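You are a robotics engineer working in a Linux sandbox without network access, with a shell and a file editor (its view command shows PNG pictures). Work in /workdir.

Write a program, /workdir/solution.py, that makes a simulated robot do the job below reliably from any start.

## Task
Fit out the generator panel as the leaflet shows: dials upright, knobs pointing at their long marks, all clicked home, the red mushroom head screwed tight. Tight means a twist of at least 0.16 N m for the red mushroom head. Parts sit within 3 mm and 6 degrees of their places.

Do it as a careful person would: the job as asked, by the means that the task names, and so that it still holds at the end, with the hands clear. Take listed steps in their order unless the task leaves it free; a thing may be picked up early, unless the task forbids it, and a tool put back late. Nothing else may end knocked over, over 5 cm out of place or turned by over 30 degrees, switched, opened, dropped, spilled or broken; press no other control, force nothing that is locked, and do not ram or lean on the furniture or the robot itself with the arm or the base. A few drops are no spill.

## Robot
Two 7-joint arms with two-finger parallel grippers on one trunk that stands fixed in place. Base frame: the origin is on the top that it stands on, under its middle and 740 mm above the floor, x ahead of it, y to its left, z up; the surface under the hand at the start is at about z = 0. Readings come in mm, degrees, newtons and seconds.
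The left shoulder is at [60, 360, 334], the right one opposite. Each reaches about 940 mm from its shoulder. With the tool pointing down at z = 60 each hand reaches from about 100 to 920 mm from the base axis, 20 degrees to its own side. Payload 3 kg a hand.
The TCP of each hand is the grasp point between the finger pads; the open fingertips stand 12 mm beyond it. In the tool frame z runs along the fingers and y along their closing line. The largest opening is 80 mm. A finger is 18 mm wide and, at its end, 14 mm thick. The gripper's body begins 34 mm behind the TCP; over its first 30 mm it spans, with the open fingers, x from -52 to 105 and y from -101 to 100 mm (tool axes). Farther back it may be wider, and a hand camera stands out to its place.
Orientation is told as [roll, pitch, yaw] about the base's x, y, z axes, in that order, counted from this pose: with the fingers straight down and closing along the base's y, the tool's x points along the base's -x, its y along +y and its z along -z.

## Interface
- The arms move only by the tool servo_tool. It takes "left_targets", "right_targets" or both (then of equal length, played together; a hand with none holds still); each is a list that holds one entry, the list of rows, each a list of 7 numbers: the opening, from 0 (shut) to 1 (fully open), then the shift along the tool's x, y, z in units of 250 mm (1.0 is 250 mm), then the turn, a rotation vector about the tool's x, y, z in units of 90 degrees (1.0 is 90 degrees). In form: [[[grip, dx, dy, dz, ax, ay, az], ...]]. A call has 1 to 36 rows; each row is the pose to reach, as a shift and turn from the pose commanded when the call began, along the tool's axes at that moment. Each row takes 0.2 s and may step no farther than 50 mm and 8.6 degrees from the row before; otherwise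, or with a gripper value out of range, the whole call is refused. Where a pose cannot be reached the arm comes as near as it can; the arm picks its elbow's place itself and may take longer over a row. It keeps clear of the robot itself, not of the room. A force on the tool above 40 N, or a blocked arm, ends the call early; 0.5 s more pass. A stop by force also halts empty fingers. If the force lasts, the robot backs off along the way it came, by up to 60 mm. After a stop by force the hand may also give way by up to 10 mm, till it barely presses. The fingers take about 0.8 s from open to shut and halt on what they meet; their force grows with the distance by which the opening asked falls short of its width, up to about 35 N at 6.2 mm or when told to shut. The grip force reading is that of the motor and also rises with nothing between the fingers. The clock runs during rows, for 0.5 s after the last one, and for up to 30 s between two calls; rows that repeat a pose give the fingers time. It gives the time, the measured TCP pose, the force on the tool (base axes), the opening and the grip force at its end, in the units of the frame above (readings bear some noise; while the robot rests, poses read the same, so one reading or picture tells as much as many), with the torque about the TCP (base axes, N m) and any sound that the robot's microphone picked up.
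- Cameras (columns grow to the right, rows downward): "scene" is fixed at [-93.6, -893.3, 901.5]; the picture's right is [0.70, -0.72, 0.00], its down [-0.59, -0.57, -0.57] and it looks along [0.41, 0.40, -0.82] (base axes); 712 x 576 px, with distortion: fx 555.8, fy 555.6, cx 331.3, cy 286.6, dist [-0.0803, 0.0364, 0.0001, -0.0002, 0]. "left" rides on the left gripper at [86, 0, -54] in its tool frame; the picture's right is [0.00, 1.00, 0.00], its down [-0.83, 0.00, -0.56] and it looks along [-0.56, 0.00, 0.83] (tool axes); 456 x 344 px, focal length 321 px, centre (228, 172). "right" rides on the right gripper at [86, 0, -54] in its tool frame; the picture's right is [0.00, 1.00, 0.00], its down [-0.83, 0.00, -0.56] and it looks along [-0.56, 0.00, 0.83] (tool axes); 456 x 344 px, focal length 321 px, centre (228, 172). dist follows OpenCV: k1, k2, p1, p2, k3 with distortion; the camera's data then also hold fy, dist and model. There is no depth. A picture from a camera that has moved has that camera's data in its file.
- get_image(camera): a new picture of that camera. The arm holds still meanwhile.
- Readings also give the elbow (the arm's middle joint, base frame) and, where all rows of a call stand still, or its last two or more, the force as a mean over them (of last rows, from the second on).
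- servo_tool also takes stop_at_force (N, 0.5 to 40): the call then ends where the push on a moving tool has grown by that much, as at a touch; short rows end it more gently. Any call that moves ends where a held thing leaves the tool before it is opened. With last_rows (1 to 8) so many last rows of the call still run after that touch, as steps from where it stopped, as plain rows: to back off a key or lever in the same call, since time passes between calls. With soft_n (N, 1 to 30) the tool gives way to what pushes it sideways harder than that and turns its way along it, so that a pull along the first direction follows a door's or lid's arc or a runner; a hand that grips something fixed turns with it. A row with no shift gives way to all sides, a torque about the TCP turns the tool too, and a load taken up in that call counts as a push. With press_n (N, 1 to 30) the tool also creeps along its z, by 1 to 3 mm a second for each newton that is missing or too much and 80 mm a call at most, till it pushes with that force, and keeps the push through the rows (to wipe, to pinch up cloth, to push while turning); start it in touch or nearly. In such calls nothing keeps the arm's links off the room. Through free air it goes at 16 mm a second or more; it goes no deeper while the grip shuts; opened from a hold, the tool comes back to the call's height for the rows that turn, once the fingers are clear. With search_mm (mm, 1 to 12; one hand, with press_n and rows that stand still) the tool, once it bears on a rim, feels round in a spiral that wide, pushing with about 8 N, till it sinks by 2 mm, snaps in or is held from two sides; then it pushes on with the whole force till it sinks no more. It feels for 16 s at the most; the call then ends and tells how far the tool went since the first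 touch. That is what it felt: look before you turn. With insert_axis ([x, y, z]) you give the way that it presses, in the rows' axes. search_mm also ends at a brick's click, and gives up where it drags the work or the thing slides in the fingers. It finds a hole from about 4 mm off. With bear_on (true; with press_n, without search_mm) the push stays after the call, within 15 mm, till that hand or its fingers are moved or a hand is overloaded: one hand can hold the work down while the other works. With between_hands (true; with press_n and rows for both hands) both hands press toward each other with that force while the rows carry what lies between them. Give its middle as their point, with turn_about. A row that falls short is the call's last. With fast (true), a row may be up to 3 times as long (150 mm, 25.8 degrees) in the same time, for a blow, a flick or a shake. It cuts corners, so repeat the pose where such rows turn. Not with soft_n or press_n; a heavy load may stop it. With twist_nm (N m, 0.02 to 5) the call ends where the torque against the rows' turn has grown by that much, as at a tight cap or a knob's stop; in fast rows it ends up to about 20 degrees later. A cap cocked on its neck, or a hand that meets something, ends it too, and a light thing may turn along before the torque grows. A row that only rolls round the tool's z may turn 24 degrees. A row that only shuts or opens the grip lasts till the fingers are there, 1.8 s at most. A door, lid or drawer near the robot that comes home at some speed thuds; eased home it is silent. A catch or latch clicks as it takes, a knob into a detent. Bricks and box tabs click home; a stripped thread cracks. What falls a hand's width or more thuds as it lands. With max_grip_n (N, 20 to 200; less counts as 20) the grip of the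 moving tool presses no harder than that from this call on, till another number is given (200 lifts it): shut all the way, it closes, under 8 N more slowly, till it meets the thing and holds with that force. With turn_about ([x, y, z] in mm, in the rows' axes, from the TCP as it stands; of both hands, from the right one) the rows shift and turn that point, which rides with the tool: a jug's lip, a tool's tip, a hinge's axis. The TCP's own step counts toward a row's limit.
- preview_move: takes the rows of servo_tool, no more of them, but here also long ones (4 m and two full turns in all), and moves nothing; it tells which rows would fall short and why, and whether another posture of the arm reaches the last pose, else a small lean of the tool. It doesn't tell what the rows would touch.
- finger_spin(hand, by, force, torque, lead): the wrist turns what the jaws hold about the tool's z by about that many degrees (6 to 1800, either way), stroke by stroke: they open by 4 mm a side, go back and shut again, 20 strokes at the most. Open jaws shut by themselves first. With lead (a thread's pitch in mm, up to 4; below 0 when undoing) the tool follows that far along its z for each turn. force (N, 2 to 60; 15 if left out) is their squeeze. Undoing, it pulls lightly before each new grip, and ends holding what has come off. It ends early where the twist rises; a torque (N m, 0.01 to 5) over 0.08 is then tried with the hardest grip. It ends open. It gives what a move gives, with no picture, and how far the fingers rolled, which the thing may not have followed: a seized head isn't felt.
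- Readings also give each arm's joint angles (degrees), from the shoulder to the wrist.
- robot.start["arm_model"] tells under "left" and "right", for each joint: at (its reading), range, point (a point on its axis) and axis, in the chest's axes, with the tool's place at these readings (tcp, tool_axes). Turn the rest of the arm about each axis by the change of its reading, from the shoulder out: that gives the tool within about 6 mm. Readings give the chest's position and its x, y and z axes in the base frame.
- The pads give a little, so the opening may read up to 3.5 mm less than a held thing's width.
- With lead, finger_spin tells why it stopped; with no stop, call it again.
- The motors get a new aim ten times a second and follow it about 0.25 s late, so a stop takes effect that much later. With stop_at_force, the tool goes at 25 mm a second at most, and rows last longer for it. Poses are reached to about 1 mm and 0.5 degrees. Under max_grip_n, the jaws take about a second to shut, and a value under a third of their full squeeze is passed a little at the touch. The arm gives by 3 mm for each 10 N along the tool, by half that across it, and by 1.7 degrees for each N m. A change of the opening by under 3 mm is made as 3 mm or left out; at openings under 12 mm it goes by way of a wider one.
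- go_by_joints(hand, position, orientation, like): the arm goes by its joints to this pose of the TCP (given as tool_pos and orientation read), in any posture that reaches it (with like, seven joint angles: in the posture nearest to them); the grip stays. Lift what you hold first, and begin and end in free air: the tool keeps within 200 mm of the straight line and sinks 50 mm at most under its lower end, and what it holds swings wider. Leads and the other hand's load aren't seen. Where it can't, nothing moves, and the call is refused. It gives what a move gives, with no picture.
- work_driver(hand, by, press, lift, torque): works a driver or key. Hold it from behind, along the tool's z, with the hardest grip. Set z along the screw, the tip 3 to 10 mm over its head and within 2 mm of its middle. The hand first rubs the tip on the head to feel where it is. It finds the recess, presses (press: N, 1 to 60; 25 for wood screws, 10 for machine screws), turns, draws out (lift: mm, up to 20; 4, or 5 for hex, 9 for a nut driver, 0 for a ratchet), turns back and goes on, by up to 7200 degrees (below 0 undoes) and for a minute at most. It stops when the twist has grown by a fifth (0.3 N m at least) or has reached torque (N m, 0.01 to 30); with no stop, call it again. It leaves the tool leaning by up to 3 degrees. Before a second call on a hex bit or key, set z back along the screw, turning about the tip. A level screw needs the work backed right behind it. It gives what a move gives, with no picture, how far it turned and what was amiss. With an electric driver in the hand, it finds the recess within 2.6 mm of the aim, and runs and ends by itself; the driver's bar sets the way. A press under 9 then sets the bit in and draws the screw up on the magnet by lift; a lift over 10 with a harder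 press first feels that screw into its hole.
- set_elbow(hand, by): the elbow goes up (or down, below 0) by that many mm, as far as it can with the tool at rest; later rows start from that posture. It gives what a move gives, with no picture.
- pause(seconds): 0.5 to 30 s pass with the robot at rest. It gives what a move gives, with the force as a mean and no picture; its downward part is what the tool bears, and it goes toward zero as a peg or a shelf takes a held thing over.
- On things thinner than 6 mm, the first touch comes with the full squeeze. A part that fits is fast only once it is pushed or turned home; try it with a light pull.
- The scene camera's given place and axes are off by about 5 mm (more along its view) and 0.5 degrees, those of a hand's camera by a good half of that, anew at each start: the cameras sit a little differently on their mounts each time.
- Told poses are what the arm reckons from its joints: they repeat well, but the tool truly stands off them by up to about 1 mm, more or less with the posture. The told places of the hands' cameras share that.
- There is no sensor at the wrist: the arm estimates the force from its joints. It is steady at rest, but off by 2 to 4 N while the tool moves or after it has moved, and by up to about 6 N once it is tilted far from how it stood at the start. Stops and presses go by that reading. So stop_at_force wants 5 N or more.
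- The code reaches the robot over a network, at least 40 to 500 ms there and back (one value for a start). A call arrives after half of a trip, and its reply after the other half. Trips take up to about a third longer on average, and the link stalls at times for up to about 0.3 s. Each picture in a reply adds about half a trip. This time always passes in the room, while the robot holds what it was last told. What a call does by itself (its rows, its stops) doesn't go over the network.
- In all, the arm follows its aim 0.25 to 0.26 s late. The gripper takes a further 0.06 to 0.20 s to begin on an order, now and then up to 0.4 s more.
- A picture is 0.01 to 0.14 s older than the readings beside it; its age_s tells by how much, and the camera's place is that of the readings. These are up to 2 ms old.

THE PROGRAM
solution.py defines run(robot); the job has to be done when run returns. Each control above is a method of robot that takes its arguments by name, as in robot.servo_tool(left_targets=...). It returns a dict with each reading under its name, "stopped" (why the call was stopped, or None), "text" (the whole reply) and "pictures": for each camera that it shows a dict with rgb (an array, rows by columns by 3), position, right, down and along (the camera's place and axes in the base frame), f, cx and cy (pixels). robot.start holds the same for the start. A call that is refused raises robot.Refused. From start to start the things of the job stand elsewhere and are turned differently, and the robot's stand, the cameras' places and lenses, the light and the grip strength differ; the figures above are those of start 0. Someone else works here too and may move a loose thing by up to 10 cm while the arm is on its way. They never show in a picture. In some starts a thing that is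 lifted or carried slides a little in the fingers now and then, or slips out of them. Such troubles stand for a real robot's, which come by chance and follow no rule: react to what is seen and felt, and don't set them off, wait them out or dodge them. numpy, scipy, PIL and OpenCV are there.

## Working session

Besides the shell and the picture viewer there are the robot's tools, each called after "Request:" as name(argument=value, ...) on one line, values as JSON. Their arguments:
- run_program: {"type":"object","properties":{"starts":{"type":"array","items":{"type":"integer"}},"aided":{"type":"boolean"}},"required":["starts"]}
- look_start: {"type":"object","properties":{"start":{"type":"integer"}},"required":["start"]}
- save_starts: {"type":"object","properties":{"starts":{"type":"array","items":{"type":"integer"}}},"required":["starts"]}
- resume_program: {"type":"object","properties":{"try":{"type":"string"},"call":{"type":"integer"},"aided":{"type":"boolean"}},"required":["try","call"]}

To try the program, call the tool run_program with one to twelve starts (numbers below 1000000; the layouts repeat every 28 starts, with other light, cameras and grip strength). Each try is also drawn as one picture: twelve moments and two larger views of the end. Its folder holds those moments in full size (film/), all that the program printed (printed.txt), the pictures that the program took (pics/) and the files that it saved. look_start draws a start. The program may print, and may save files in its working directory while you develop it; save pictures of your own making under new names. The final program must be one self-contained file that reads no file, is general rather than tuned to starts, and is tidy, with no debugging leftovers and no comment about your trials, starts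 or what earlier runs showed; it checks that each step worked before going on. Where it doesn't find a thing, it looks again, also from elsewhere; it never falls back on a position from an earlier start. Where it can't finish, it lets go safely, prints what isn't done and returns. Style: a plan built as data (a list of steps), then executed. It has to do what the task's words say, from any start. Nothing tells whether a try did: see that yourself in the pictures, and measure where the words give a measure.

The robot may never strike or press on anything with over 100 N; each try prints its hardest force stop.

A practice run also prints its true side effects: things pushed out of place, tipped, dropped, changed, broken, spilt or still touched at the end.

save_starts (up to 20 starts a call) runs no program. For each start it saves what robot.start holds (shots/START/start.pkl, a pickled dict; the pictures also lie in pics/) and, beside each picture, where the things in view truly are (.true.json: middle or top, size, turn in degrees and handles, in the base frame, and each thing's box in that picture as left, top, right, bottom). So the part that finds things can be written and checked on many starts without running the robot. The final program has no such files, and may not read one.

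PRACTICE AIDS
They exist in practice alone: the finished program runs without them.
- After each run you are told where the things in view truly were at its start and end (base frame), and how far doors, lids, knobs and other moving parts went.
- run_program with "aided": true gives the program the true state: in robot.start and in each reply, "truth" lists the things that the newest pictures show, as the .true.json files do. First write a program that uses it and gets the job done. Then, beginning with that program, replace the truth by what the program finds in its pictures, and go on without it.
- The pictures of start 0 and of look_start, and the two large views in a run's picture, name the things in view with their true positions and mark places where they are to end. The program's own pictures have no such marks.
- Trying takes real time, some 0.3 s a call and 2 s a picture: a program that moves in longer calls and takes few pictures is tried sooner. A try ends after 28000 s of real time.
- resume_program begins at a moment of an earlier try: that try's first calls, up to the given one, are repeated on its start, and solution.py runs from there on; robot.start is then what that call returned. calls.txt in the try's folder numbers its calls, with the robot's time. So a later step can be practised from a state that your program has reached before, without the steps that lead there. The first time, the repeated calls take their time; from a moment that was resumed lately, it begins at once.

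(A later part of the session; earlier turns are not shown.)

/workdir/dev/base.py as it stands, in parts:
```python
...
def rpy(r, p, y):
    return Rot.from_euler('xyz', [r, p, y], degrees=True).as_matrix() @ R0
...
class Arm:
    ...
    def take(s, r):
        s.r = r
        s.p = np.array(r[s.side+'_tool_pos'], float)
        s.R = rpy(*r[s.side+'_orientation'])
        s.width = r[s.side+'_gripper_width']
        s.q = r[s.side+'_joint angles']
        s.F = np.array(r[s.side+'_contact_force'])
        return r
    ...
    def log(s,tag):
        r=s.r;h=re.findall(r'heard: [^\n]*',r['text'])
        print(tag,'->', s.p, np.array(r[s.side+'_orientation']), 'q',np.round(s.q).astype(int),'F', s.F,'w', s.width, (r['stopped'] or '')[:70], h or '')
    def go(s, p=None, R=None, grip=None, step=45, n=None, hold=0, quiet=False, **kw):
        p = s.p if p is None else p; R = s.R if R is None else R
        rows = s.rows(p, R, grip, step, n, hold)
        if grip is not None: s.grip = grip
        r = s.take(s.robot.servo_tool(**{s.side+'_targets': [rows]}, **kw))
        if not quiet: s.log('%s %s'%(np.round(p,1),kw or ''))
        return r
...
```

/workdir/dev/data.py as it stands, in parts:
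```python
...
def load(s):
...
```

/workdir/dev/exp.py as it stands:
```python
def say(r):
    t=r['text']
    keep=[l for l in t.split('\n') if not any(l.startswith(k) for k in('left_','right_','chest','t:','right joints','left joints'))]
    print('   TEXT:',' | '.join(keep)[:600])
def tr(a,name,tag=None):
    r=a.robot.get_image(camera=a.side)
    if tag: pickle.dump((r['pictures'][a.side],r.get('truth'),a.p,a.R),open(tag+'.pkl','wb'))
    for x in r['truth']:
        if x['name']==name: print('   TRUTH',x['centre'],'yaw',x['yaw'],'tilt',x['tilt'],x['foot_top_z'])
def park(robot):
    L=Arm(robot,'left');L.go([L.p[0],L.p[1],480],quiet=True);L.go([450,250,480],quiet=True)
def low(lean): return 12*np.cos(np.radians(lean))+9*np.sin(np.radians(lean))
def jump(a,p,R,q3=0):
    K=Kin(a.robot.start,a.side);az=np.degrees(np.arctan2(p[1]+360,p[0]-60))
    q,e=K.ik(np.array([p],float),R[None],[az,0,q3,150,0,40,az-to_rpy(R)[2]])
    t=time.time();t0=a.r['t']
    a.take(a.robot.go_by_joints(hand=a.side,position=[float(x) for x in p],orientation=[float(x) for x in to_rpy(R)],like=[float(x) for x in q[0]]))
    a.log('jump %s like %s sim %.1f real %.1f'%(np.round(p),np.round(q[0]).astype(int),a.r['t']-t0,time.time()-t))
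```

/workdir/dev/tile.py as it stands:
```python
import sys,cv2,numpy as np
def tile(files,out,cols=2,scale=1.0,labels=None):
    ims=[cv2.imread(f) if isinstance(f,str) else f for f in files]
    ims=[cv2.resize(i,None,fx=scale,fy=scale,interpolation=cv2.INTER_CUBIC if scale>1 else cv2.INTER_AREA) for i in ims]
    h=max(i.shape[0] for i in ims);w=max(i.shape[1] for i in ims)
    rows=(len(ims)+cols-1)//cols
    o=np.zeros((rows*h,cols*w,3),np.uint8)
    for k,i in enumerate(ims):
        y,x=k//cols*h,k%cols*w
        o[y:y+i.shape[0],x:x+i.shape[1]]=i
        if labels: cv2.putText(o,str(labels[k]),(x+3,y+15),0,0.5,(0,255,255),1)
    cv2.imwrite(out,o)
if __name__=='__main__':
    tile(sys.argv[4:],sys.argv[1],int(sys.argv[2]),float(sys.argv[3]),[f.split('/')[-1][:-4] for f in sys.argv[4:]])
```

```bash
cd /workdir; cat runs/014_start25/printed.txt | cut -c1-330
```

```text
== black pointer knob
jump [ 295 -114  170] like [ 41  -5   0 149  13  62  17] sim 6.9 real 2.9 -> [ 294.7 -114.   169.7] [-0.3 28.  14.8] q [ 38  -5   3 149  13  62  17] F [-2.7 -1.1  0. ] w 80.1  
   TRUTH [295.0, -114.0, 10.0] yaw -75.0 tilt 0 [0.0, 19.0]
[ 295.  -114.    19.8]  -> [ 294.  -113.9   30.5] [ 0.7 28.4 15.5] q [ 40  19   2 148  19  41  10] F [-1.1 -3.   3.2] w 40.8 stopped in row 2 (right hand): the force on the tool passed its limit  
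[ 294.  -113.9   30.5]  -> [ 294.  -113.7   29.7] [ 0.2 28.4 15.3] q [ 40  19   2 148  18  41  10] F [-0.7 -0.2  0.3] w 23.4  
   TRUTH [295.0, -114.0, 10.0] yaw -75.0 tilt 0 [0.0, 19.0]
jump [ 268 -408  170] like [-10 -26   0 169  -5  64  -6] sim 2.6 real 3.9 -> [ 267.9 -408.4  170.5] [ 0.  28.1  0. ] q [ -9 -26   0 169  -5  64  -6] F [-0.6  0.3  0.3] w 23.4  
[ 268.  -408.    89.8]  -> [ 267.5 -407.7   89.2] [ 0.  27.9  0. ] q [-10  -7   0 171  -7  44  -4] F [-5.1 -0.6 -1.1] w 23.4  
[ 268.  -408.    89.8]  -> [ 268.6 -407.8   89.5] [ 0.  27.9  0. ] q [-10  -7   0 170  -7  44  -4] F [-4.5 -1.2 -2.5] w 23.4  
   TRUTH [269.0, -408.0, 70.0] yaw -90.0 tilt 3 [59.0, 80.0]
[ 268.6 -407.8   67.8] {'stop_at_force': 7} -> [ 268.3 -407.9   82. ] [ 0.  27.8  0. ] q [-10  -5   0 170  -7  42  -4] F [-4.8  1.9  2.8] w 23.1 stopped in row 10 (right hand): the force on the tool changed by as mu 
   TRUTH [269.0, -408.0, 62.0] yaw -90.0 tilt 5 [51.0, 73.0]
[ 268.3 -407.9   70. ] {'stop_at_force': 22} -> [ 268.3 -407.8   78.4] [ 0.  27.7  0. ] q [-10  -4   0 170  -7  42  -4] F [-4.6  0.3  0.5] w 23.4 stopped in row 16 (right hand): the force on the tool changed by as mu ['heard: snap']
   TRUTH [268.0, -408.0, 60.0] yaw -90.0 tilt 2 [50.0, 70.0]
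[ 268.3 -407.8   78.4]  -> [ 268.9 -408.5   78.2] [ 0.  27.7  0. ] q [-10  -4  -1 170  -8  42  -4] F [-2.5  0.1 -0.7] w 33.3  
[ 268.9 -408.5  170. ]  -> [ 269.1 -407.8  170.2] [ 0.  27.9  0. ] q [ -9 -26   0 169  -5  64  -6] F [-0.1 -1.  -0.2] w 33.3  
   TRUTH [268.0, -408.0, 60.0] yaw -90.0 tilt 0 [51.0, 70.0]
== yellow stop collar
jump [ 451 -124  170] like [ 31   1   0 146   0  34 111] sim 4.7 real 3.9 -> [ 451.2 -123.4  170.5] [  0.   -0.1 -79.8] q [ 24   1   8 145   0  34 111] F [-0.3 -1.4  0.6] w 33.3  
   TRUTH [451.0, -124.0, 5.0] yaw -102.0 tilt 0 [0.0, 9.0]
[ 451.  -124.    14.5]  -> [ 450.5 -124.1   15. ] [ -0.2   0.4 -79.7] q [ 33  26  -1 143   5  11 107] F [-1.3 -2.4 -0.4] w 64.5  
[ 450.5 -124.1   15. ]  -> [ 450.6 -124.    14.9] [ -0.2   0.4 -79.8] q [ 33  26  -1 143   5  11 107] F [-1.4 -2.3 -0.3] w 46.8  
   TRUTH [451.0, -124.0, 5.0] yaw -102.0 tilt 0 [0.0, 9.0]
jump [ 390 -462  170] like [-17 -17   0 166   0  32 -17] sim 4.1 real 6.0 -> [ 390.1 -462.   169.9] [ 0.2  0.1 -0.4] q [-16 -17  -1 165   0  32 -17] F [-0.2 -0.2 -1.2] w 46.8  
[ 390.  -462.    94.5]  -> [ 389.9 -462.2   94.4] [-0.1 -0.2  0.1] q [-16  -1  -2 166   0  15 -17] F [-1.5 -0.5  1. ] w 46.8  
[ 390.  -462.    94.5]  -> [ 389.9 -462.2   94.3] [-0.1 -0.2  0.1] q [-16  -1  -2 166   0  15 -17] F [-1.4 -0.5  1. ] w 46.8  
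   TRUTH [390.0, -462.0, 84.0] yaw -22.0 tilt 1 [79.0, 89.0]
[ 389.9 -462.2   62.5] {'stop_at_force': 7} -> [ 390.  -462.2   64.8] [-0.1 -0.2  0.1] q [-16   6  -1 165   1   8 -18] F [-0.7 -0.7  0.3] w 46.8 stopped in row 27 (right hand): the force on the tool changed by as mu 
   TRUTH [390.0, -462.0, 55.0] yaw -22.0 tilt 0 [50.0, 59.0]
[ 390.  -462.2   64.8]  -> [ 390.  -462.2   64.8] [-0.1 -0.2  0.1] q [-16   6  -1 165   1   8 -18] F [-0.8 -0.7  0. ] w 55.6  
[ 390.  -462.2  170. ]  -> [ 389.7 -461.8  169.6] [-0.1 -0.2  0.1] q [-15 -17  -2 166  -1  31 -16] F [-0.4 -0.7 -0.9] w 55.6  
   TRUTH [390.0, -462.0, 55.0] yaw -22.0 tilt 0 [50.0, 59.0]
== red mushroom head
jump [ 366 -134  170] like [ 36 -11   0 159   0  32  96] sim 4.5 real 4.4 -> [ 365.9 -133.6  170. ] [ -0.2  -0.2 -60. ] q [ 34 -11   3 159   1  32  96] F [-2.2 -1.1 -2.4] w 55.6  
   TRUTH [366.0, -134.0, 13.0] yaw -76.0 tilt 0 [0.0, 26.0]
[ 366. -134.   20.]  -> [ 366.5 -133.9   19.9] [  0.2   0.  -59.9] q [ 35  20   1 156  -4   4 100] F [-2.3 -2.1  0.2] w 55.6  
[ 366.5 -133.9   19.9]  -> [ 366.4 -133.8   19.8] [  0.1   0.3 -60.2] q [ 34  20   2 156  -4   4  99] F [-2.1 -2.   0.7] w 39.0  
   TRUTH [366.0, -133.0, 13.0] yaw -76.0 tilt 0 [0.0, 26.0]
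jump [ 390 -462  170] like [-17 -17   0 166   0  32 -17] sim 3.8 real 6.6 -> [ 390.  -462.3  169.7] [ 0.  -0.2  0. ] q [-16 -17  -1 166  -1  31 -17] F [-0.9 -0.1 -0.5] w 39.0  
[ 390. -462.  100.]  -> [ 389.7 -461.   100.2] [0.1 0.2 0. ] q [-16  -2  -2 166   0  16 -17] F [-0.5 -1.1 -0.6] w 39.0  
[ 390. -462.  100.]  -> [ 389.7 -462.5  100.1] [0.1 0.2 0. ] q [-16  -2  -2 166   0  16 -17] F [-0.7 -1.1  0.2] w 39.0  
   TRUTH [389.0, -463.0, 93.0] yaw -16.0 tilt 0 [80.0, 106.0]
[ 389.7 -462.5   75. ] {'stop_at_force': 7} -> [ 390.3 -462.8   93.4] [ 0.1  0.2 -0.1] q [-16   0  -2 166   0  15 -17] F [-0.7 -0.7  0.5] w 39.0 stopped in row 7 (right hand): the force on the tool changed by as muc 
   TRUTH [390.0, -463.0, 86.0] yaw -16.0 tilt 0 [73.0, 99.0]
spin -> [ 390.4 -461.9   90.9] [ 0.3  0.1 -0.2] q [-12   0  -5 166   1  15 -18] F [ 1.2 -1.4 -2. ] w 59.8  
   TEXT: stops so far: 1, the hardest at 40 N | fingers rolled: 720.0 | strokes: 6
   TRUTH [390.0, -462.0, 80.0] yaw -16.0 tilt 0 [67.0, 93.0]
```

```bash
cd /workdir; tail -8 runs/014_start25/calls.txt | cut -c1-200; cat dev/base.py dev/kinc.py dev/exp.py > solution.py; cat >> solution.py <<'EOF'
def run(robot):
    a=Arm(robot,'right')
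    for k in range(5):
        r=robot.finger_spin(hand='right',by=360,lead=1.25,force=20,torque=0.25);a.take(r);a.log('spin');say(r);print(r['t'],r['right_ft_torque'],[k for k in r if not k.startswith(('left','right'))])
        tr(a,'red mushroom head','mush%d'%k)
    print(r['text'])
EOF
```

```text
44 81.0 s go_by_joints
45 82.6 s servo_tool
46 84.0 s servo_tool
47 84.5 s get_image
48 87.2 s servo_tool
49 87.7 s get_image
50 140.0 s finger_spin
51 140.5 s get_image
```

Request:
resume_program(try="014_start25", call=51, aided=true)

```text
start 25: the program ran to its end; ended at 240 s after 10 calls; force stops 1, the hardest at 40 N; side effects: none; picture: runs/015_start25/film.png
truly, at the start (base frame, mm): yellow stop collar middle [451.0, -124.0, 5.0], turned -102.0 degrees; grey panel meter middle [421.0, -31.0, 21.0], turned -90.0 degrees; white panel meter middle [296.0, -45.0, 21.0], turned -94.0 degrees; white pilot lamp middle [449.0, -644.0, 19.0], turned -120.0 degrees; yellow pilot lamp middle [345.0, -614.0, 19.0], turned -100.0 degrees; green pilot lamp middle [242.0, -613.0, 19.0], turned -124.0 degrees; blue pilot lamp middle [449.0, -565.0, 19.0], turned -54.0 degrees; red pilot lamp middle [237.0, -548.0, 19.0], turned -75.0 degrees; square green pushbutton middle [371.0, -563.0, 19.0], turned -74.0 degrees; square red pushbutton middle [517.0, -627.0, 19.0], turned -81.0 degrees; square black pushbutton middle [134.0, -549.0, 19.0], turned -115.0 degrees; black pointer knob middle [295.0, -114.0, 10.0], turned -75.0 degrees; red mushroom head middle [366.0, -134.0, 13.0], turned -76.0 degrees; leaflet middle [610.0, -327.0, 133.0], turned -95.0 degrees; teal caddy middle [333.0, 125.0, 14.0], turned -90.0 degrees
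truly, at the end (base frame, mm): yellow stop collar middle [390.0, -462.0, 55.0], turned -22.0 degrees; grey panel meter middle [421.0, -31.0, 21.0], turned -90.0 degrees; white panel meter middle [296.0, -45.0, 21.0], turned -94.0 degrees; white pilot lamp middle [449.0, -644.0, 19.0], turned -120.0 degrees; yellow pilot lamp middle [345.0, -614.0, 19.0], turned -100.0 degrees; green pilot lamp middle [242.0, -613.0, 19.0], turned -124.0 degrees; blue pilot lamp middle [449.0, -565.0, 19.0], turned -54.0 degrees; red pilot lamp middle [237.0, -548.0, 19.0], turned -75.0 degrees; square green pushbutton middle [371.0, -563.0, 19.0], turned -74.0 degrees; square red pushbutton middle [517.0, -627.0, 19.0], turned -81.0 degrees; square black pushbutton middle [134.0, -549.0, 19.0], turned -115.0 degrees; black pointer knob middle [268.0, -408.0, 60.0], turned -90.0 degrees; red mushroom head middle [390.0, -462.0, 78.0], turned 179.0 degrees; leaflet middle [610.0, -327.0, 133.0], turned -95.0 degrees; swab tube middle [433.0, 280.0, 40.0], turned -90.0 degrees; small spray bottle middle [366.0, 280.0, 50.0], turned -90.0 degrees
0, -462.0, 78.0] yaw -175.0 tilt 0 [65.0, 91.0]
spin -> [ 390.1 -462.2   88.6] [ 0.7 -1.  65.6] q [-11   1  -6 165   5  15 -87] F [-1.2 -1.2 -0.8] w 59.0 the twist at the wrist rose to the torque asked for 
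   TEXT: stops so far: 1, the hardest at 40 N | fingers rolled: 1.0 | strokes: 2 | stopped: the twist at the wrist rose to the torque asked for
212.1 [0.09, -0.01, -0.07] ['stopped', 'text', 't', 'chest position', 'chest axes', 'stops so far', 'fingers rolled', 'strokes', 'truth', 'pictures']
   TRUTH [390.0, -462.0, 78.0] yaw 180.0 tilt 0 [65.0, 91.0]
spin -> [ 390.3 -461.9   88.5] [ 0.6 -1.1 62. ] q [-11   1  -6 165   5  14 -84] F [-2.  -1.3  0.6] w 59.8 the twist at the wrist rose to the torque asked for 
   TEXT: stops so far: 1, the hardest at 40 N | fingers rolled: 2.0 | strokes: 2 | stopped: the twist at the wrist rose to the torque asked for
225.7 [0.05, -0.25, -0.02] ['stopped', 'text', 't', 'chest position', 'chest axes', 'stops so far', 'fingers rolled', 'strokes', 'truth', 'pictures']
   TRUTH [390.0, -462.0, 78.0] yaw 179.0 tilt 0 [65.0, 91.0]
spin -> [ 390.4 -461.7   88.3] [ 0.5 -1.1 59.8] q [-11   1  -6 165   5  14 -82] F [-2.  -2.5 -0.1] w 59.8 the twist at the wrist rose to the torque asked for 
   TEXT: stops so far: 1, the hardest at 40 N | fingers rolled: 2.0 | strokes: 2 | stopped: the twist at the wrist rose to the torque asked for
239.2 [0.22, -0.18, -0.03] ['stopped', 'text', 't', 'chest position', 'chest axes', 'stops so far', 'fingers rolled', 'strokes', 'truth', 'pictures']
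   TRUTH [390.0, -462.0, 78.0] yaw 179.0 tilt 0 [65.0, 91.0]
t: 239.2
left_tool_pos: [450.9, 250.2, 479.6]
left_orientation: [0.0, 0.1, 0.2]
left_contact_force: [-0.6, 0.5, -0.2]
left_mean force: [-0.57, 0.44, -0.16]
left_ft_torque: [0.13, -0.09, -0.2]
left_gripper_width: 80.1
left_gripper_force: 0.0
left_joint angles: [20.3, -27.6, -3.6, 124.6, -1.6, 83.0, 17.4]
left_elbow: [-7.1, 389.9, 652.0]
right_tool_pos: [390.4, -461.7, 88.3]
right_orientation: [0.5, -1.1, 59.8]
right_contact_force: [-2.0, -2.5, -0.1]
right_mean force: [-2.02, -2.45, -0.02]
right_ft_torque: [0.22, -0.18, -0.03]
right_gripper_width: 59.8
right_gripper_force: 0.0
right_joint angles: [-11.0, 0.8, -5.5, 165.4, 5.3, 14.2, -81.5]
right_elbow: [142.9, -384.0, 649.0]
chest position: [0.3, -0.1, 334.1]
chest axes: [[1.0, 0.0, 0.0], [0.0, 1.0, 0.0], [0.0, 0.0, 1.0]]
stops so far: 1, the hardest at 40 N
fingers rolled: 2.0
strokes: 2
stopped: the twist at the wrist rose to the torque asked for
```

```bash
cd /workdir; head -10 runs/015_start25/printed.txt | cut -c1-250
```

```text
spin -> [ 389.7 -461.7   89.1] [ 1.  -0.1 -0.5] q [-11   0  -6 166   4  14 -20] F [-0.5 -1.4  0.7] w 58.8  
   TEXT: stops so far: 1, the hardest at 40 N | fingers rolled: 360.0 | strokes: 4
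170.4 [0.08, 0.07, 0.08] ['stopped', 'text', 't', 'chest position', 'chest axes', 'stops so far', 'fingers rolled', 'strokes', 'truth', 'pictures']
   TRUTH [390.0, -462.0, 79.0] yaw -15.0 tilt 0 [66.0, 91.0]
spin -> [ 390.2 -462.2   88.8] [ 0.5 -1.  69.2] q [-11   1  -5 165   4  15 -90] F [ 0.1 -0.2  0.9] w 59.0 the twist at the wrist rose to the torque asked for 
   TEXT: stops so far: 1, the hardest at 40 N | fingers rolled: 164.0 | strokes: 4 | stopped: the twist at the wrist rose to the torque asked for
198.5 [0.01, 0.04, -0.1] ['stopped', 'text', 't', 'chest position', 'chest axes', 'stops so far', 'fingers rolled', 'strokes', 'truth', 'pictures']
   TRUTH [390.0, -462.0, 78.0] yaw -175.0 tilt 0 [65.0, 91.0]
spin -> [ 390.1 -462.2   88.6] [ 0.7 -1.  65.6] q [-11   1  -6 165   5  15 -87] F [-1.2 -1.2 -0.8] w 59.0 the twist at the wrist rose to the torque asked for 
   TEXT: stops so far: 1, the hardest at 40 N | fingers rolled: 1.0 | strokes: 2 | stopped: the twist at the wrist rose to the torque asked for
```

View /workdir/runs/015_start25/film.png

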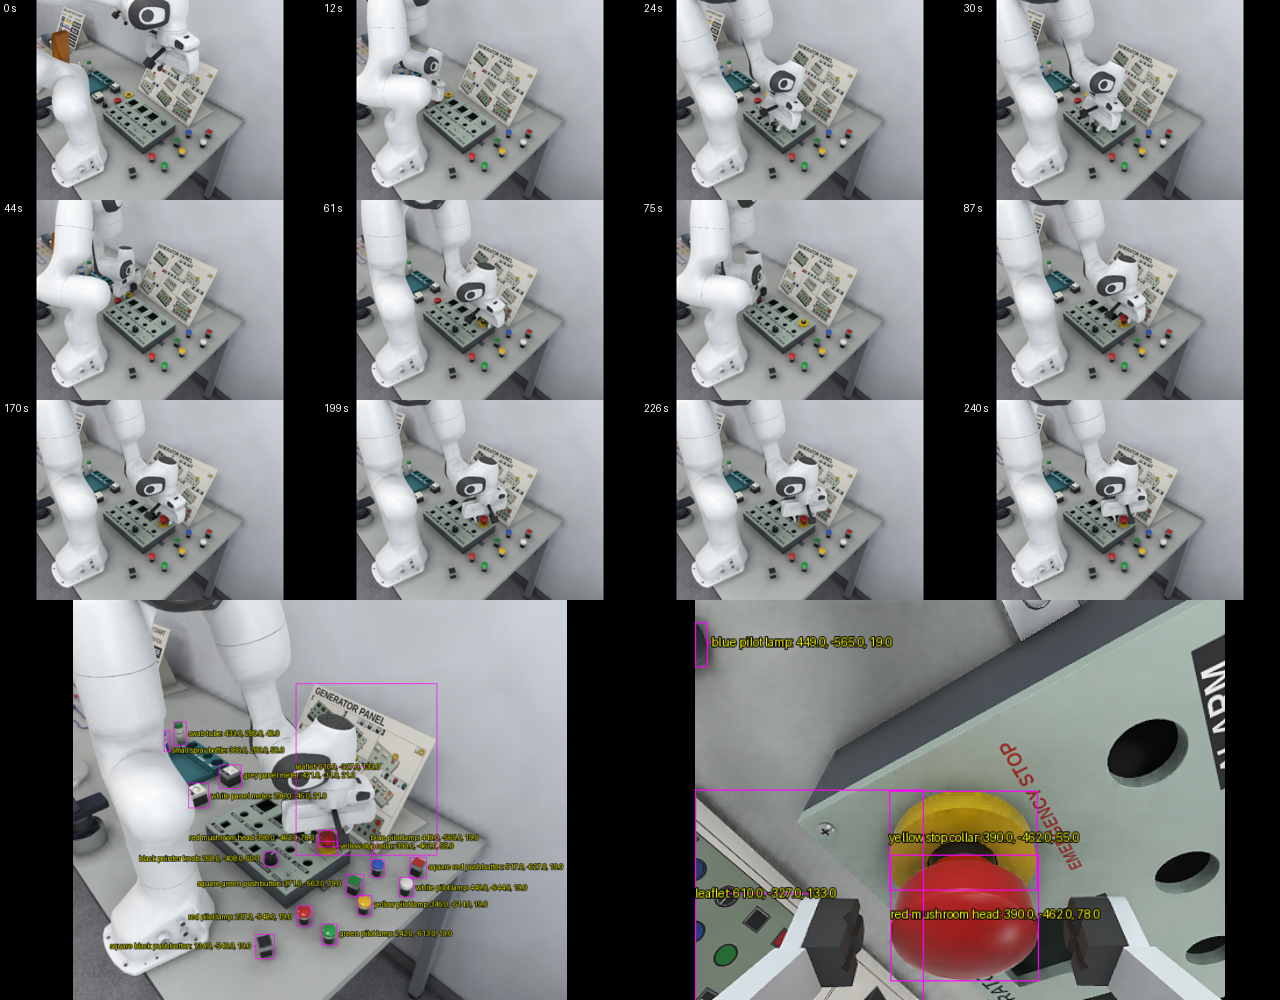

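```bash
cd /workdir
cat dev/base.py dev/kinc.py dev/exp.py > solution.py; cat >> solution.py <<'EOF'
def run(robot):
    a=Arm(robot,'right')
    for tq in(.35,.45,.6,.8,1.1):
        r=robot.finger_spin(hand='right',by=60,lead=1,force=20,torque=tq);a.take(r);print(tq,r['fingers rolled'],r['stopped'],re.findall('heard.*',r['text']))
        tr(a,'red mushroom head')
EOF
```

```text
(no output)
```

Request:
resume_program(try="015_start25", call=61, aided=true)

```text
start 25: the program ran to its end; ended at 302 s after 10 calls; force stops 0; side effects: none; picture: runs/016_start25/film.png
truly, at the start (base frame, mm): yellow stop collar middle [451.0, -124.0, 5.0], turned -102.0 degrees; grey panel meter middle [421.0, -31.0, 21.0], turned -90.0 degrees; white panel meter middle [296.0, -45.0, 21.0], turned -94.0 degrees; white pilot lamp middle [449.0, -644.0, 19.0], turned -120.0 degrees; yellow pilot lamp middle [345.0, -614.0, 19.0], turned -100.0 degrees; green pilot lamp middle [242.0, -613.0, 19.0], turned -124.0 degrees; blue pilot lamp middle [449.0, -565.0, 19.0], turned -54.0 degrees; red pilot lamp middle [237.0, -548.0, 19.0], turned -75.0 degrees; square green pushbutton middle [371.0, -563.0, 19.0], turned -74.0 degrees; square red pushbutton middle [517.0, -627.0, 19.0], turned -81.0 degrees; square black pushbutton middle [134.0, -549.0, 19.0], turned -115.0 degrees; black pointer knob middle [295.0, -114.0, 10.0], turned -75.0 degrees; red mushroom head middle [366.0, -134.0, 13.0], turned -76.0 degrees; leaflet middle [610.0, -327.0, 133.0], turned -95.0 degrees; teal caddy middle [333.0, 125.0, 14.0], turned -90.0 degrees
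truly, at the end (base frame, mm): yellow stop collar middle [390.0, -462.0, 55.0], turned -22.0 degrees; grey panel meter middle [421.0, -31.0, 21.0], turned -90.0 degrees; white panel meter middle [296.0, -45.0, 21.0], turned -94.0 degrees; white pilot lamp middle [449.0, -644.0, 19.0], turned -120.0 degrees; yellow pilot lamp middle [345.0, -614.0, 19.0], turned -100.0 degrees; green pilot lamp middle [242.0, -613.0, 19.0], turned -124.0 degrees; blue pilot lamp middle [449.0, -565.0, 19.0], turned -54.0 degrees; red pilot lamp middle [237.0, -548.0, 19.0], turned -75.0 degrees; square green pushbutton middle [371.0, -563.0, 19.0], turned -74.0 degrees; square red pushbutton middle [517.0, -627.0, 19.0], turned -81.0 degrees; square black pushbutton middle [134.0, -549.0, 19.0], turned -115.0 degrees; black pointer knob middle [268.0, -408.0, 60.0], turned -90.0 degrees; red mushroom head middle [390.0, -462.0, 78.0], turned 176.0 degrees; leaflet middle [610.0, -327.0, 133.0], turned -95.0 degrees; swab tube middle [433.0, 280.0, 40.0], turned -90.0 degrees; small spray bottle middle [366.0, 280.0, 50.0], turned -90.0 degrees
0.35 1.0 the twist at the wrist rose to the torque asked for []
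   TRUTH [390.0, -462.0, 78.0] yaw 179.0 tilt 0 [65.0, 91.0]
0.45 2.0 the twist at the wrist rose to the torque asked for []
   TRUTH [390.0, -462.0, 78.0] yaw 177.0 tilt 0 [65.0, 91.0]
0.6 22.0 the twist at the wrist rose to the torque asked for []
   TRUTH [390.0, -462.0, 78.0] yaw 178.0 tilt 0 [65.0, 91.0]
0.8 60.0 None []
   TRUTH [390.0, -462.0, 78.0] yaw 176.0 tilt 0 [65.0, 91.0]
1.1 60.0 None []
   TRUTH [390.0, -462.0, 78.0] yaw 176.0 tilt 0 [65.0, 91.0]
```

```bash
cd /workdir
cat dev/base.py dev/kinc.py dev/exp.py > solution.py; cat >> solution.py <<'EOF'
def run(robot):
    park(robot)
    a=Arm(robot,'right')
    def job(name,tag,xy,yaw,ztip,hole,w,lean,depth,off,yaw2=0):
        print('==',name,off)
        zg=ztip+low(lean);hole=np.add(hole,off)
        jump(a,[*xy,170],rpy(0,lean,yaw))
        a.go([*xy,zg+45],rpy(0,lean,yaw),grip=min(1,(w+16)/80),hold=1,quiet=True)
        tr(a,name,tag+'0')
        a.go([*xy,zg],rpy(0,lean,yaw),hold=1)
        a.go(grip=0,n=1,quiet=True)
        a.go([*xy,170],hold=0,quiet=True)
        jump(a,[*hole,170],rpy(0,lean,yaw2))
        for k in range(2): a.go([*hole,50+zg+3],rpy(0,lean,yaw2),hold=1,quiet=k==0)
        tr(a,name,tag+'2')
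        home=50+zg-depth
        a.go([*a.p[:2],home+3],step=1.5,stop_at_force=12)
        tr(a,name)
        if a.p[2]>home+8:
            r=a.go(n=2,press_n=12,search_mm=4,insert_axis=[float(x) for x in a.R.T@[0,0,-1]]);say(r)
            tr(a,name)
        if a.p[2]<home+8:
            a.go([*a.p[:2],home-8],step=.6,stop_at_force=22)
            tr(a,name)
        a.go(grip=(w+8)/80,n=1)
        a.go([*a.p[:2],170],quiet=True)
        tr(a,name,tag+'5')
    job('yellow pilot lamp','yl',(345,-614),0,27,(325,-292),29,20,24,(1.2,0))
    job('blue pilot lamp','bl',(449,-565),0,27,(325,-408),29,20,24,(0,2))
    job('green pilot lamp','gl',(242,-613),-40,27,(325,-350),29,20,24,(-3,0))
    job('square green pushbutton','gb',(371,-563),16,27,(268,-234),28,28,24,(-1.5,0))
    job('square red pushbutton','rb',(517,-627),9,27,(268,-292),28,28,24,(2,2),3)
    job('grey panel meter','gm',(421,-31),0,33,(390,-316),48,0,30,(2,-1.5),-2)
EOF
```

```text
(no output)
```

Request:
run_program(starts=[25], aided=true)

```text
start 25: the program ran to its end; ended at 210 s after 110 calls; force stops 0; side effects: none; picture: runs/017_start25/film.png
truly, at the start (base frame, mm): yellow stop collar middle [451.0, -124.0, 5.0], turned -102.0 degrees; grey panel meter middle [421.0, -31.0, 21.0], turned -90.0 degrees; white panel meter middle [296.0, -45.0, 21.0], turned -94.0 degrees; white pilot lamp middle [449.0, -644.0, 19.0], turned -120.0 degrees; yellow pilot lamp middle [345.0, -614.0, 19.0], turned -100.0 degrees; green pilot lamp middle [242.0, -613.0, 19.0], turned -124.0 degrees; blue pilot lamp middle [449.0, -565.0, 19.0], turned -54.0 degrees; red pilot lamp middle [237.0, -548.0, 19.0], turned -75.0 degrees; square green pushbutton middle [371.0, -563.0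, 19.0], turned -74.0 degrees; square red pushbutton middle [517.0, -627.0, 19.0], turned -81.0 degrees; square black pushbutton middle [134.0, -549.0, 19.0], turned -115.0 degrees; black pointer knob middle [295.0, -114.0, 10.0], turned -75.0 degrees; red mushroom head middle [366.0, -134.0, 13.0], turned -76.0 degrees; leaflet middle [610.0, -327.0, 133.0], turned -95.0 degrees; teal caddy middle [333.0, 125.0, 14.0], turned -90.0 degrees
truly, at the end (base frame, mm): yellow stop collar middle [451.0, -124.0, 5.0], turned -102.0 degrees; grey panel meter middle [384.0, -322.0, 71.0], turned -91.0 degrees; white pilot lamp middle [449.0, -644.0, 19.0], turned -120.0 degrees; yellow pilot lamp middle [325.0, -292.0, 45.0], turned -100.0 degrees; green pilot lamp middle [331.0, -350.0, 59.0], turned -84.0 degrees; blue pilot lamp middle [325.0, -408.0, 45.0], turned -54.0 degrees; red pilot lamp middle [237.0, -548.0, 19.0], turned -75.0 degrees; square green pushbutton middle [268.0, -234.0, 45.0], turned -90.0 degrees; square red pushbutton middle [268.0, -292.0, 45.0], turned -89.0 degrees; square black pushbutton middle [134.0, -549.0, 19.0], turned -115.0 degrees; black pointer knob middle [295.0, -114.0, 10.0], turned -75.0 degrees; red mushroom head middle [366.0, -134.0, 13.0], turned -76.0 degrees; leaflet middle [611.0, -326.0, 133.0], turned -94.0 degrees; swab tube middle [433.0, 280.0, 40.0], turned -90.0 degrees; small spray bottle middle [366.0, 280.0, 50.0], turned -90.0 degrees
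   68.2] [ 0.1 28.2  1.4] q [ 15  -1   1 169  10  40   4] F [-1.8 -1.2  1.1] w 27.3 stopped in row 2 (right hand): it sank and bears again, or is held fro ['heard: snap']
   TEXT: the right tool went since the first touch: [-3.0, -1.7, -24.0] | heard: snap | stopped in row 2 (right hand): it sank and bears again, or is held from two sides; the commanded pose is now the measured one
   TRUTH [268.0, -292.0, 45.0] yaw -89.0 tilt 0 [26.0, 64.0]
[ 267.5 -291.8   59.8] {'stop_at_force': 22} -> [ 267.5 -291.8   68.1] [ 0.1 28.2  1.4] q [ 15  -1   1 169  10  40   4] F [-2.1 -1.6  1.1] w 27.3 stopped in row 10 (right hand): the force on the tool changed by as mu 
   TRUTH [268.0, -292.0, 45.0] yaw -89.0 tilt 0 [26.0, 64.0]
[ 267.5 -291.8   68.1]  -> [ 267.5 -291.8   68.1] [ 0.1 28.2  1.4] q [ 15  -1   1 169  10  40   4] F [-2.  -1.2  0.6] w 36.1  
   TRUTH [268.0, -292.0, 45.0] yaw -89.0 tilt 0 [26.0, 64.0]
== grey panel meter (2, -1.5)
jump [421 -31 170] like [ 42   5   0 139   0  36  42] sim 3.5 real 2.4 -> [421.  -32.2 169.4] [ 0.1  0.3 -0.1] q [ 37   5   5 139   0  36  43] F [-1.3  0.4  0.6] w 36.1  
   TRUTH [421.0, -31.0, 21.0] yaw -90.0 tilt 0 [0.0, 41.0]
[421. -31.  45.]  -> [420.2 -31.3  44.5] [ 0.1 -0.5  0.4] q [ 42  24   0 139  -1  17  43] F [-0.7  0.5  1. ] w 64.2  
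jump [ 392. -318.  170.] like [  7 -19   0 167   0  32   9] sim 2.2 real 2.9 -> [ 392.  -317.8  170.4] [-0.2 -0.1 -1.9] q [  7 -19   0 167   0  32  10] F [-1.8  0.5  0.4] w 47.6  
[ 392.  -317.5   98. ]  -> [ 392.2 -317.2   98.2] [ 0.2  0.  -1.9] q [  8  -3   0 168   1  15   8] F [ 0.1 -0.8  1.1] w 47.6  
   TRUTH [393.0, -317.0, 74.0] yaw -92.0 tilt 0 [53.0, 94.0]
[ 392.2 -317.2   68. ] {'stop_at_force': 12} -> [ 392.1 -317.    94.6] [ 0.2 -0.1 -1.9] q [  8  -2   0 168   1  14   8] F [-0.5 -0.4  0.3] w 47.6 stopped in row 5 (right hand): the force on the tool changed by as muc 
   TRUTH [393.0, -317.0, 71.0] yaw -92.0 tilt 0 [50.0, 91.0]
[ 392.1 -317.    94.6] {'press_n': 12, 'search_mm': 4, 'insert_axis': [0.0017453283658983088, -0.0034906460986589443, 0.9999923845803572]} -> [ 383.7 -321.6   94.7] [ 0.1  0.  -0.9] q [  7  -3   0 169   0  14   7] F [-0.6 -1.9  6. ] w 47.6  
   TEXT: the right tool went since the first touch: [-8.3, -4.2, -0.1]
   TRUTH [385.0, -322.0, 71.0] yaw -91.0 tilt 0 [50.0, 91.0]
[ 383.7 -321.6   94.7]  -> [ 383.5 -321.5   94.6] [ 0.   0.1 -0.8] q [  7  -3   0 169   0  14   8] F [-1.9 -0.1 -0.5] w 56.4  
   TRUTH [384.0, -322.0, 71.0] yaw -91.0 tilt 0 [50.0, 91.0]
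```

```bash
cd /workdir; grep -v ^jump runs/017_start25/printed.txt | cut -c1-330 | sed 's/q \[[^]]*\]//; s/(right hand): the force on the tool//'
```

```text
== yellow pilot lamp (1.2, 0)
   TRUTH [345.0, -614.0, 19.0] yaw -100.0 tilt 0 [0.0, 38.0]
[ 345.  -614.    41.4]  -> [ 344.9 -613.4   40.6] [-0.3 20.2 -0.1]  F [-1.9 -0.6  0.4] w 45.0  
[ 326.2 -292.    94.4]  -> [ 326.5 -291.5   94.6] [ 0.  20.1  0. ]  F [-0.3  0.2 -0.4] w 27.0  
   TRUTH [327.0, -291.0, 73.0] yaw -100.0 tilt 0 [54.0, 92.0]
[ 326.5 -291.5   70.4] {'stop_at_force': 12} -> [ 326.  -291.6   89.5] [ 0.  20.1  0. ]  F [-1.7  1.4 -0.1] w 27.0 stopped in row 6  changed by as muc 
   TRUTH [326.0, -292.0, 68.0] yaw -100.0 tilt 0 [49.0, 87.0]
[ 326.  -291.6   89.5] {'press_n': 12, 'search_mm': 4, 'insert_axis': [-0.34365969458561607, 0.0, 0.9390942520947091]} -> [ 325.4 -291.8   68.3] [ 0.  19.9 -0.1]  F [-1.6  0.8  2.8] w 27.0 stopped in row 2 (right hand): it sank and bears again, or is held fro 
   TEXT: the right tool went since the first touch: [-0.7, 0.5, -21.0] | stopped in row 2 (right hand): it sank and bears again, or is held from two sides; the commanded pose is now the measured one
   TRUTH [325.0, -292.0, 47.0] yaw -100.0 tilt 2 [27.0, 66.0]
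[ 325.4 -291.8   59.4] {'stop_at_force': 22} -> [ 324.8 -291.5   66.9] [-0.1 19.8 -0.1]  F [-1.3  0.5  2.3] w 27.0 stopped in row 12  changed by as mu ['heard: snap']
   TRUTH [325.0, -292.0, 45.0] yaw -100.0 tilt 0 [26.0, 64.0]
[ 324.8 -291.5   66.9]  -> [ 324.8 -291.5   66.8] [ 0.  19.9 -0.1]  F [-0.5  0.8  0.6] w 36.9  
   TRUTH [325.0, -292.0, 45.0] yaw -100.0 tilt 0 [26.0, 64.0]
== blue pilot lamp (0, 2)
   TRUTH [449.0, -565.0, 19.0] yaw -54.0 tilt 0 [0.0, 38.0]
[ 449.  -565.    41.4]  -> [ 449.1 -564.5   41.2] [-0.1 20.2 -0.2]  F [-1.8 -1.   0.1] w 45.0  
[ 325.  -406.    94.4]  -> [ 325.4 -406.4   94.3] [-0.2 19.9  0. ]  F [ 0.5 -1.  -1.3] w 27.0  
   TRUTH [325.0, -407.0, 72.0] yaw -54.0 tilt 1 [53.0, 91.0]
[ 325.4 -406.4   70.4] {'stop_at_force': 12} -> [ 325.8 -406.7   89.6] [-0.2 19.9 -0.1]  F [ 0.1 -1.7 -0.6] w 27.0 stopped in row 5  changed by as muc 
   TRUTH [326.0, -407.0, 67.0] yaw -54.0 tilt 1 [48.0, 87.0]
[ 325.8 -406.7   89.6] {'press_n': 12, 'search_mm': 4, 'insert_axis': [-0.34037955021305005, 0.0032822180812669905, 0.9402823984533734]} -> [ 325.  -408.3   68.7] [ 0.3 19.8  0.3]  F [0.6 0.8 0.5] w 27.0 stopped in row 2 (right hand): it sank and bears again, or is held fro 
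   TEXT: the right tool went since the first touch: [-0.4, -1.2, 0.2] | stopped in row 2 (right hand): it sank and bears again, or is held from two sides; the commanded pose is now the measured one
   TRUTH [325.0, -408.0, 46.0] yaw -54.0 tilt 0 [27.0, 65.0]
[ 325.  -408.3   59.4] {'stop_at_force': 22} -> [ 325.3 -407.8   67.5] [ 0.2 19.9  0.4]  F [0.1 0.2 0.1] w 27.0 stopped in row 13  changed by as mu ['heard: snap']
   TRUTH [325.0, -408.0, 45.0] yaw -54.0 tilt 0 [26.0, 64.0]
[ 325.3 -407.8   67.5]  -> [ 324.7 -408.6   67.6] [ 0.2 19.9  0.4]  F [-0.3 -0.2 -0.6] w 36.9  
   TRUTH [325.0, -408.0, 45.0] yaw -54.0 tilt 0 [26.0, 64.0]
== green pilot lamp (-3, 0)
   TRUTH [242.0, -613.0, 19.0] yaw -124.0 tilt 0 [0.0, 38.0]
[ 242.  -613.    41.4]  -> [ 242.6 -613.3   41. ] [  0.1  19.9 -39.8]  F [-1.2 -0.2 -0.1] w 45.0  
[ 322.  -350.    94.4]  -> [ 322.  -350.5   94.3] [ 0.  19.7  0. ]  F [-3.  -0.6 -0.4] w 27.0  
   TRUTH [322.0, -351.0, 72.0] yaw -83.0 tilt 0 [53.0, 91.0]
[ 322.  -350.5   70.4] {'stop_at_force': 12} -> [ 322.3 -349.7   90.4] [ 0.  19.7  0. ]  F [-1.7 -0.9  1.1] w 27.0 stopped in row 7  changed by as muc 
   TRUTH [321.0, -350.0, 69.0] yaw -83.0 tilt 3 [49.0, 89.0]
[ 322.3 -349.7   90.4] {'press_n': 12, 'search_mm': 4, 'insert_axis': [-0.337095258423082, 0.0, 0.9414705448120378]} -> [ 324.  -347.    87.6] [-1.1 20.4  1.3]  F [ 1.7 -4.4 10.8] w 27.0  
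   TEXT: the right tool went since the first touch: [1.6, 2.6, -2.9]
   TRUTH [321.0, -348.0, 68.0] yaw -78.0 tilt 16 [46.0, 91.0]
[ 324.  -347.    87.6]  -> [ 323.7 -347.    87.5] [-1.2 20.6  1.3]  F [ 0.3 -2.6  0.2] w 37.2  
   TRUTH [331.0, -350.0, 59.0] yaw -84.0 tilt 57 [35.0, 84.0]
== square green pushbutton (-1.5, 0)
   TRUTH [371.0, -563.0, 19.0] yaw -74.0 tilt 0 [0.0, 38.0]
[ 371.  -563.    41.8]  -> [ 371.2 -562.9   41.8] [ 0.  28.1 16. ]  F [-2.8  0.5 -0.2] w 44.2  
[ 266.5 -234.    94.8]  -> [ 267.  -234.1   95. ] [ 0.  27.8  0. ]  F [-3.4  0.7  1.6] w 27.3  
   TRUTH [268.0, -234.0, 72.0] yaw -90.0 tilt 0 [53.0, 91.0]
[ 267.  -234.1   70.8] {'stop_at_force': 12} -> [ 266.9 -234.1   71. ] [ 0.  27.8  0. ]  F [-1.2  0.9  1.4] w 27.3  
   TRUTH [268.0, -234.0, 48.0] yaw -90.0 tilt 0 [29.0, 67.0]
[ 266.9 -234.1   59.8] {'stop_at_force': 22} -> [ 267.3 -233.9   68.1] [ 0.1 27.8  0.2]  F [-1.5  2.7  2.1] w 27.3 stopped in row 16  changed by as mu ['heard: snap']
   TRUTH [268.0, -234.0, 45.0] yaw -90.0 tilt 0 [26.0, 64.0]
[ 267.3 -233.9   68.1]  -> [ 266.1 -233.9   68. ] [ 0.1 27.8  0.2]  F [-2.4  0.2  0.9] w 36.1  
   TRUTH [268.0, -234.0, 45.0] yaw -90.0 tilt 0 [26.0, 64.0]
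== square red pushbutton (2, 2)
   TRUTH [517.0, -627.0, 19.0] yaw -81.0 tilt 0 [0.0, 38.0]
[ 517.  -627.    41.8]  -> [ 516.5 -627.3   42.2] [ 0.4 27.8  9. ]  F [-0.9 -1.6  0.9] w 44.2  
[ 270.  -290.    94.8]  -> [ 270.2 -289.7   94.5] [ 0.  28.3  2.8]  F [-2.7 -0.3  0.2] w 27.3  
   TRUTH [271.0, -290.0, 71.0] yaw -87.0 tilt 1 [52.0, 90.0]
[ 270.2 -289.7   70.8] {'stop_at_force': 12} -> [ 270.6 -289.9   92.1] [ 0.  28.3  2.8]  F [-1.9  0.   0.8] w 27.3 stopped in row 4  changed by as muc 
   TRUTH [271.0, -290.0, 69.0] yaw -87.0 tilt 1 [50.0, 88.0]
[ 270.6 -289.9   92.1] {'press_n': 12, 'search_mm': 4, 'insert_axis': [-0.4740882090471163, 1.734723475976807e-18, 0.8804773535091621]} -> [ 267.5 -291.8   68.2] [ 0.1 28.2  1.4]  F [-1.8 -1.2  1.1] w 27.3 stopped in row 2 (right hand): it sank and bears again, or is held fro ['heard: snap']
   TEXT: the right tool went since the first touch: [-3.0, -1.7, -24.0] | heard: snap | stopped in row 2 (right hand): it sank and bears again, or is held from two sides; the commanded pose is now the measured one
   TRUTH [268.0, -292.0, 45.0] yaw -89.0 tilt 0 [26.0, 64.0]
[ 267.5 -291.8   59.8] {'stop_at_force': 22} -> [ 267.5 -291.8   68.1] [ 0.1 28.2  1.4]  F [-2.1 -1.6  1.1] w 27.3 stopped in row 10  changed by as mu 
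   TRUTH [268.0, -292.0, 45.0] yaw -89.0 tilt 0 [26.0, 64.0]
[ 267.5 -291.8   68.1]  -> [ 267.5 -291.8   68.1] [ 0.1 28.2  1.4]  F [-2.  -1.2  0.6] w 36.1  
   TRUTH [268.0, -292.0, 45.0] yaw -89.0 tilt 0 [26.0, 64.0]
== grey panel meter (2, -1.5)
   TRUTH [421.0, -31.0, 21.0] yaw -90.0 tilt 0 [0.0, 41.0]
[421. -31.  45.]  -> [420.2 -31.3  44.5] [ 0.1 -0.5  0.4]  F [-0.7  0.5  1. ] w 64.2  
[ 392.  -317.5   98. ]  -> [ 392.2 -317.2   98.2] [ 0.2  0.  -1.9]  F [ 0.1 -0.8  1.1] w 47.6  
   TRUTH [393.0, -317.0, 74.0] yaw -92.0 tilt 0 [53.0, 94.0]
[ 392.2 -317.2   68. ] {'stop_at_force': 12} -> [ 392.1 -317.    94.6] [ 0.2 -0.1 -1.9]  F [-0.5 -0.4  0.3] w 47.6 stopped in row 5  changed by as muc 
   TRUTH [393.0, -317.0, 71.0] yaw -92.0 tilt 0 [50.0, 91.0]
[ 392.1 -317.    94.6] {'press_n': 12, 'search_mm': 4, 'insert_axis': [0.0017453283658983088, -0.0034906460986589443, 0.9999923845803572]} -> [ 383.7 -321.6   94.7] [ 0.1  0.  -0.9]  F [-0.6 -1.9  6. ] w 47.6  
   TEXT: the right tool went since the first touch: [-8.3, -4.2, -0.1]
   TRUTH [385.0, -322.0, 71.0] yaw -91.0 tilt 0 [50.0, 91.0]
[ 383.7 -321.6   94.7]  -> [ 383.5 -321.5   94.6] [ 0.   0.1 -0.8]  F [-1.9 -0.1 -0.5] w 56.4  
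   TRUTH [384.0, -322.0, 71.0] yaw -91.0 tilt 0 [50.0, 91.0]
```

```bash
cd /workdir
cd dev; python -c "
import pickle
from tile import tile
L=[('017_start25',n) for n in('yl0','yl2','gb0','gb2','gm0','gm2')]+[('014_start25',n) for n in('knob0','knob2','col0','col2','mush0','mush2')]
tile([pickle.load(open(f'../runs/{r}/{n}.pkl','rb'))[0]['rgb'][...,::-1] for r,n in L],'../view/a.png',4,1.0,[n for r,n in L])"
```

```text
(no output)
```

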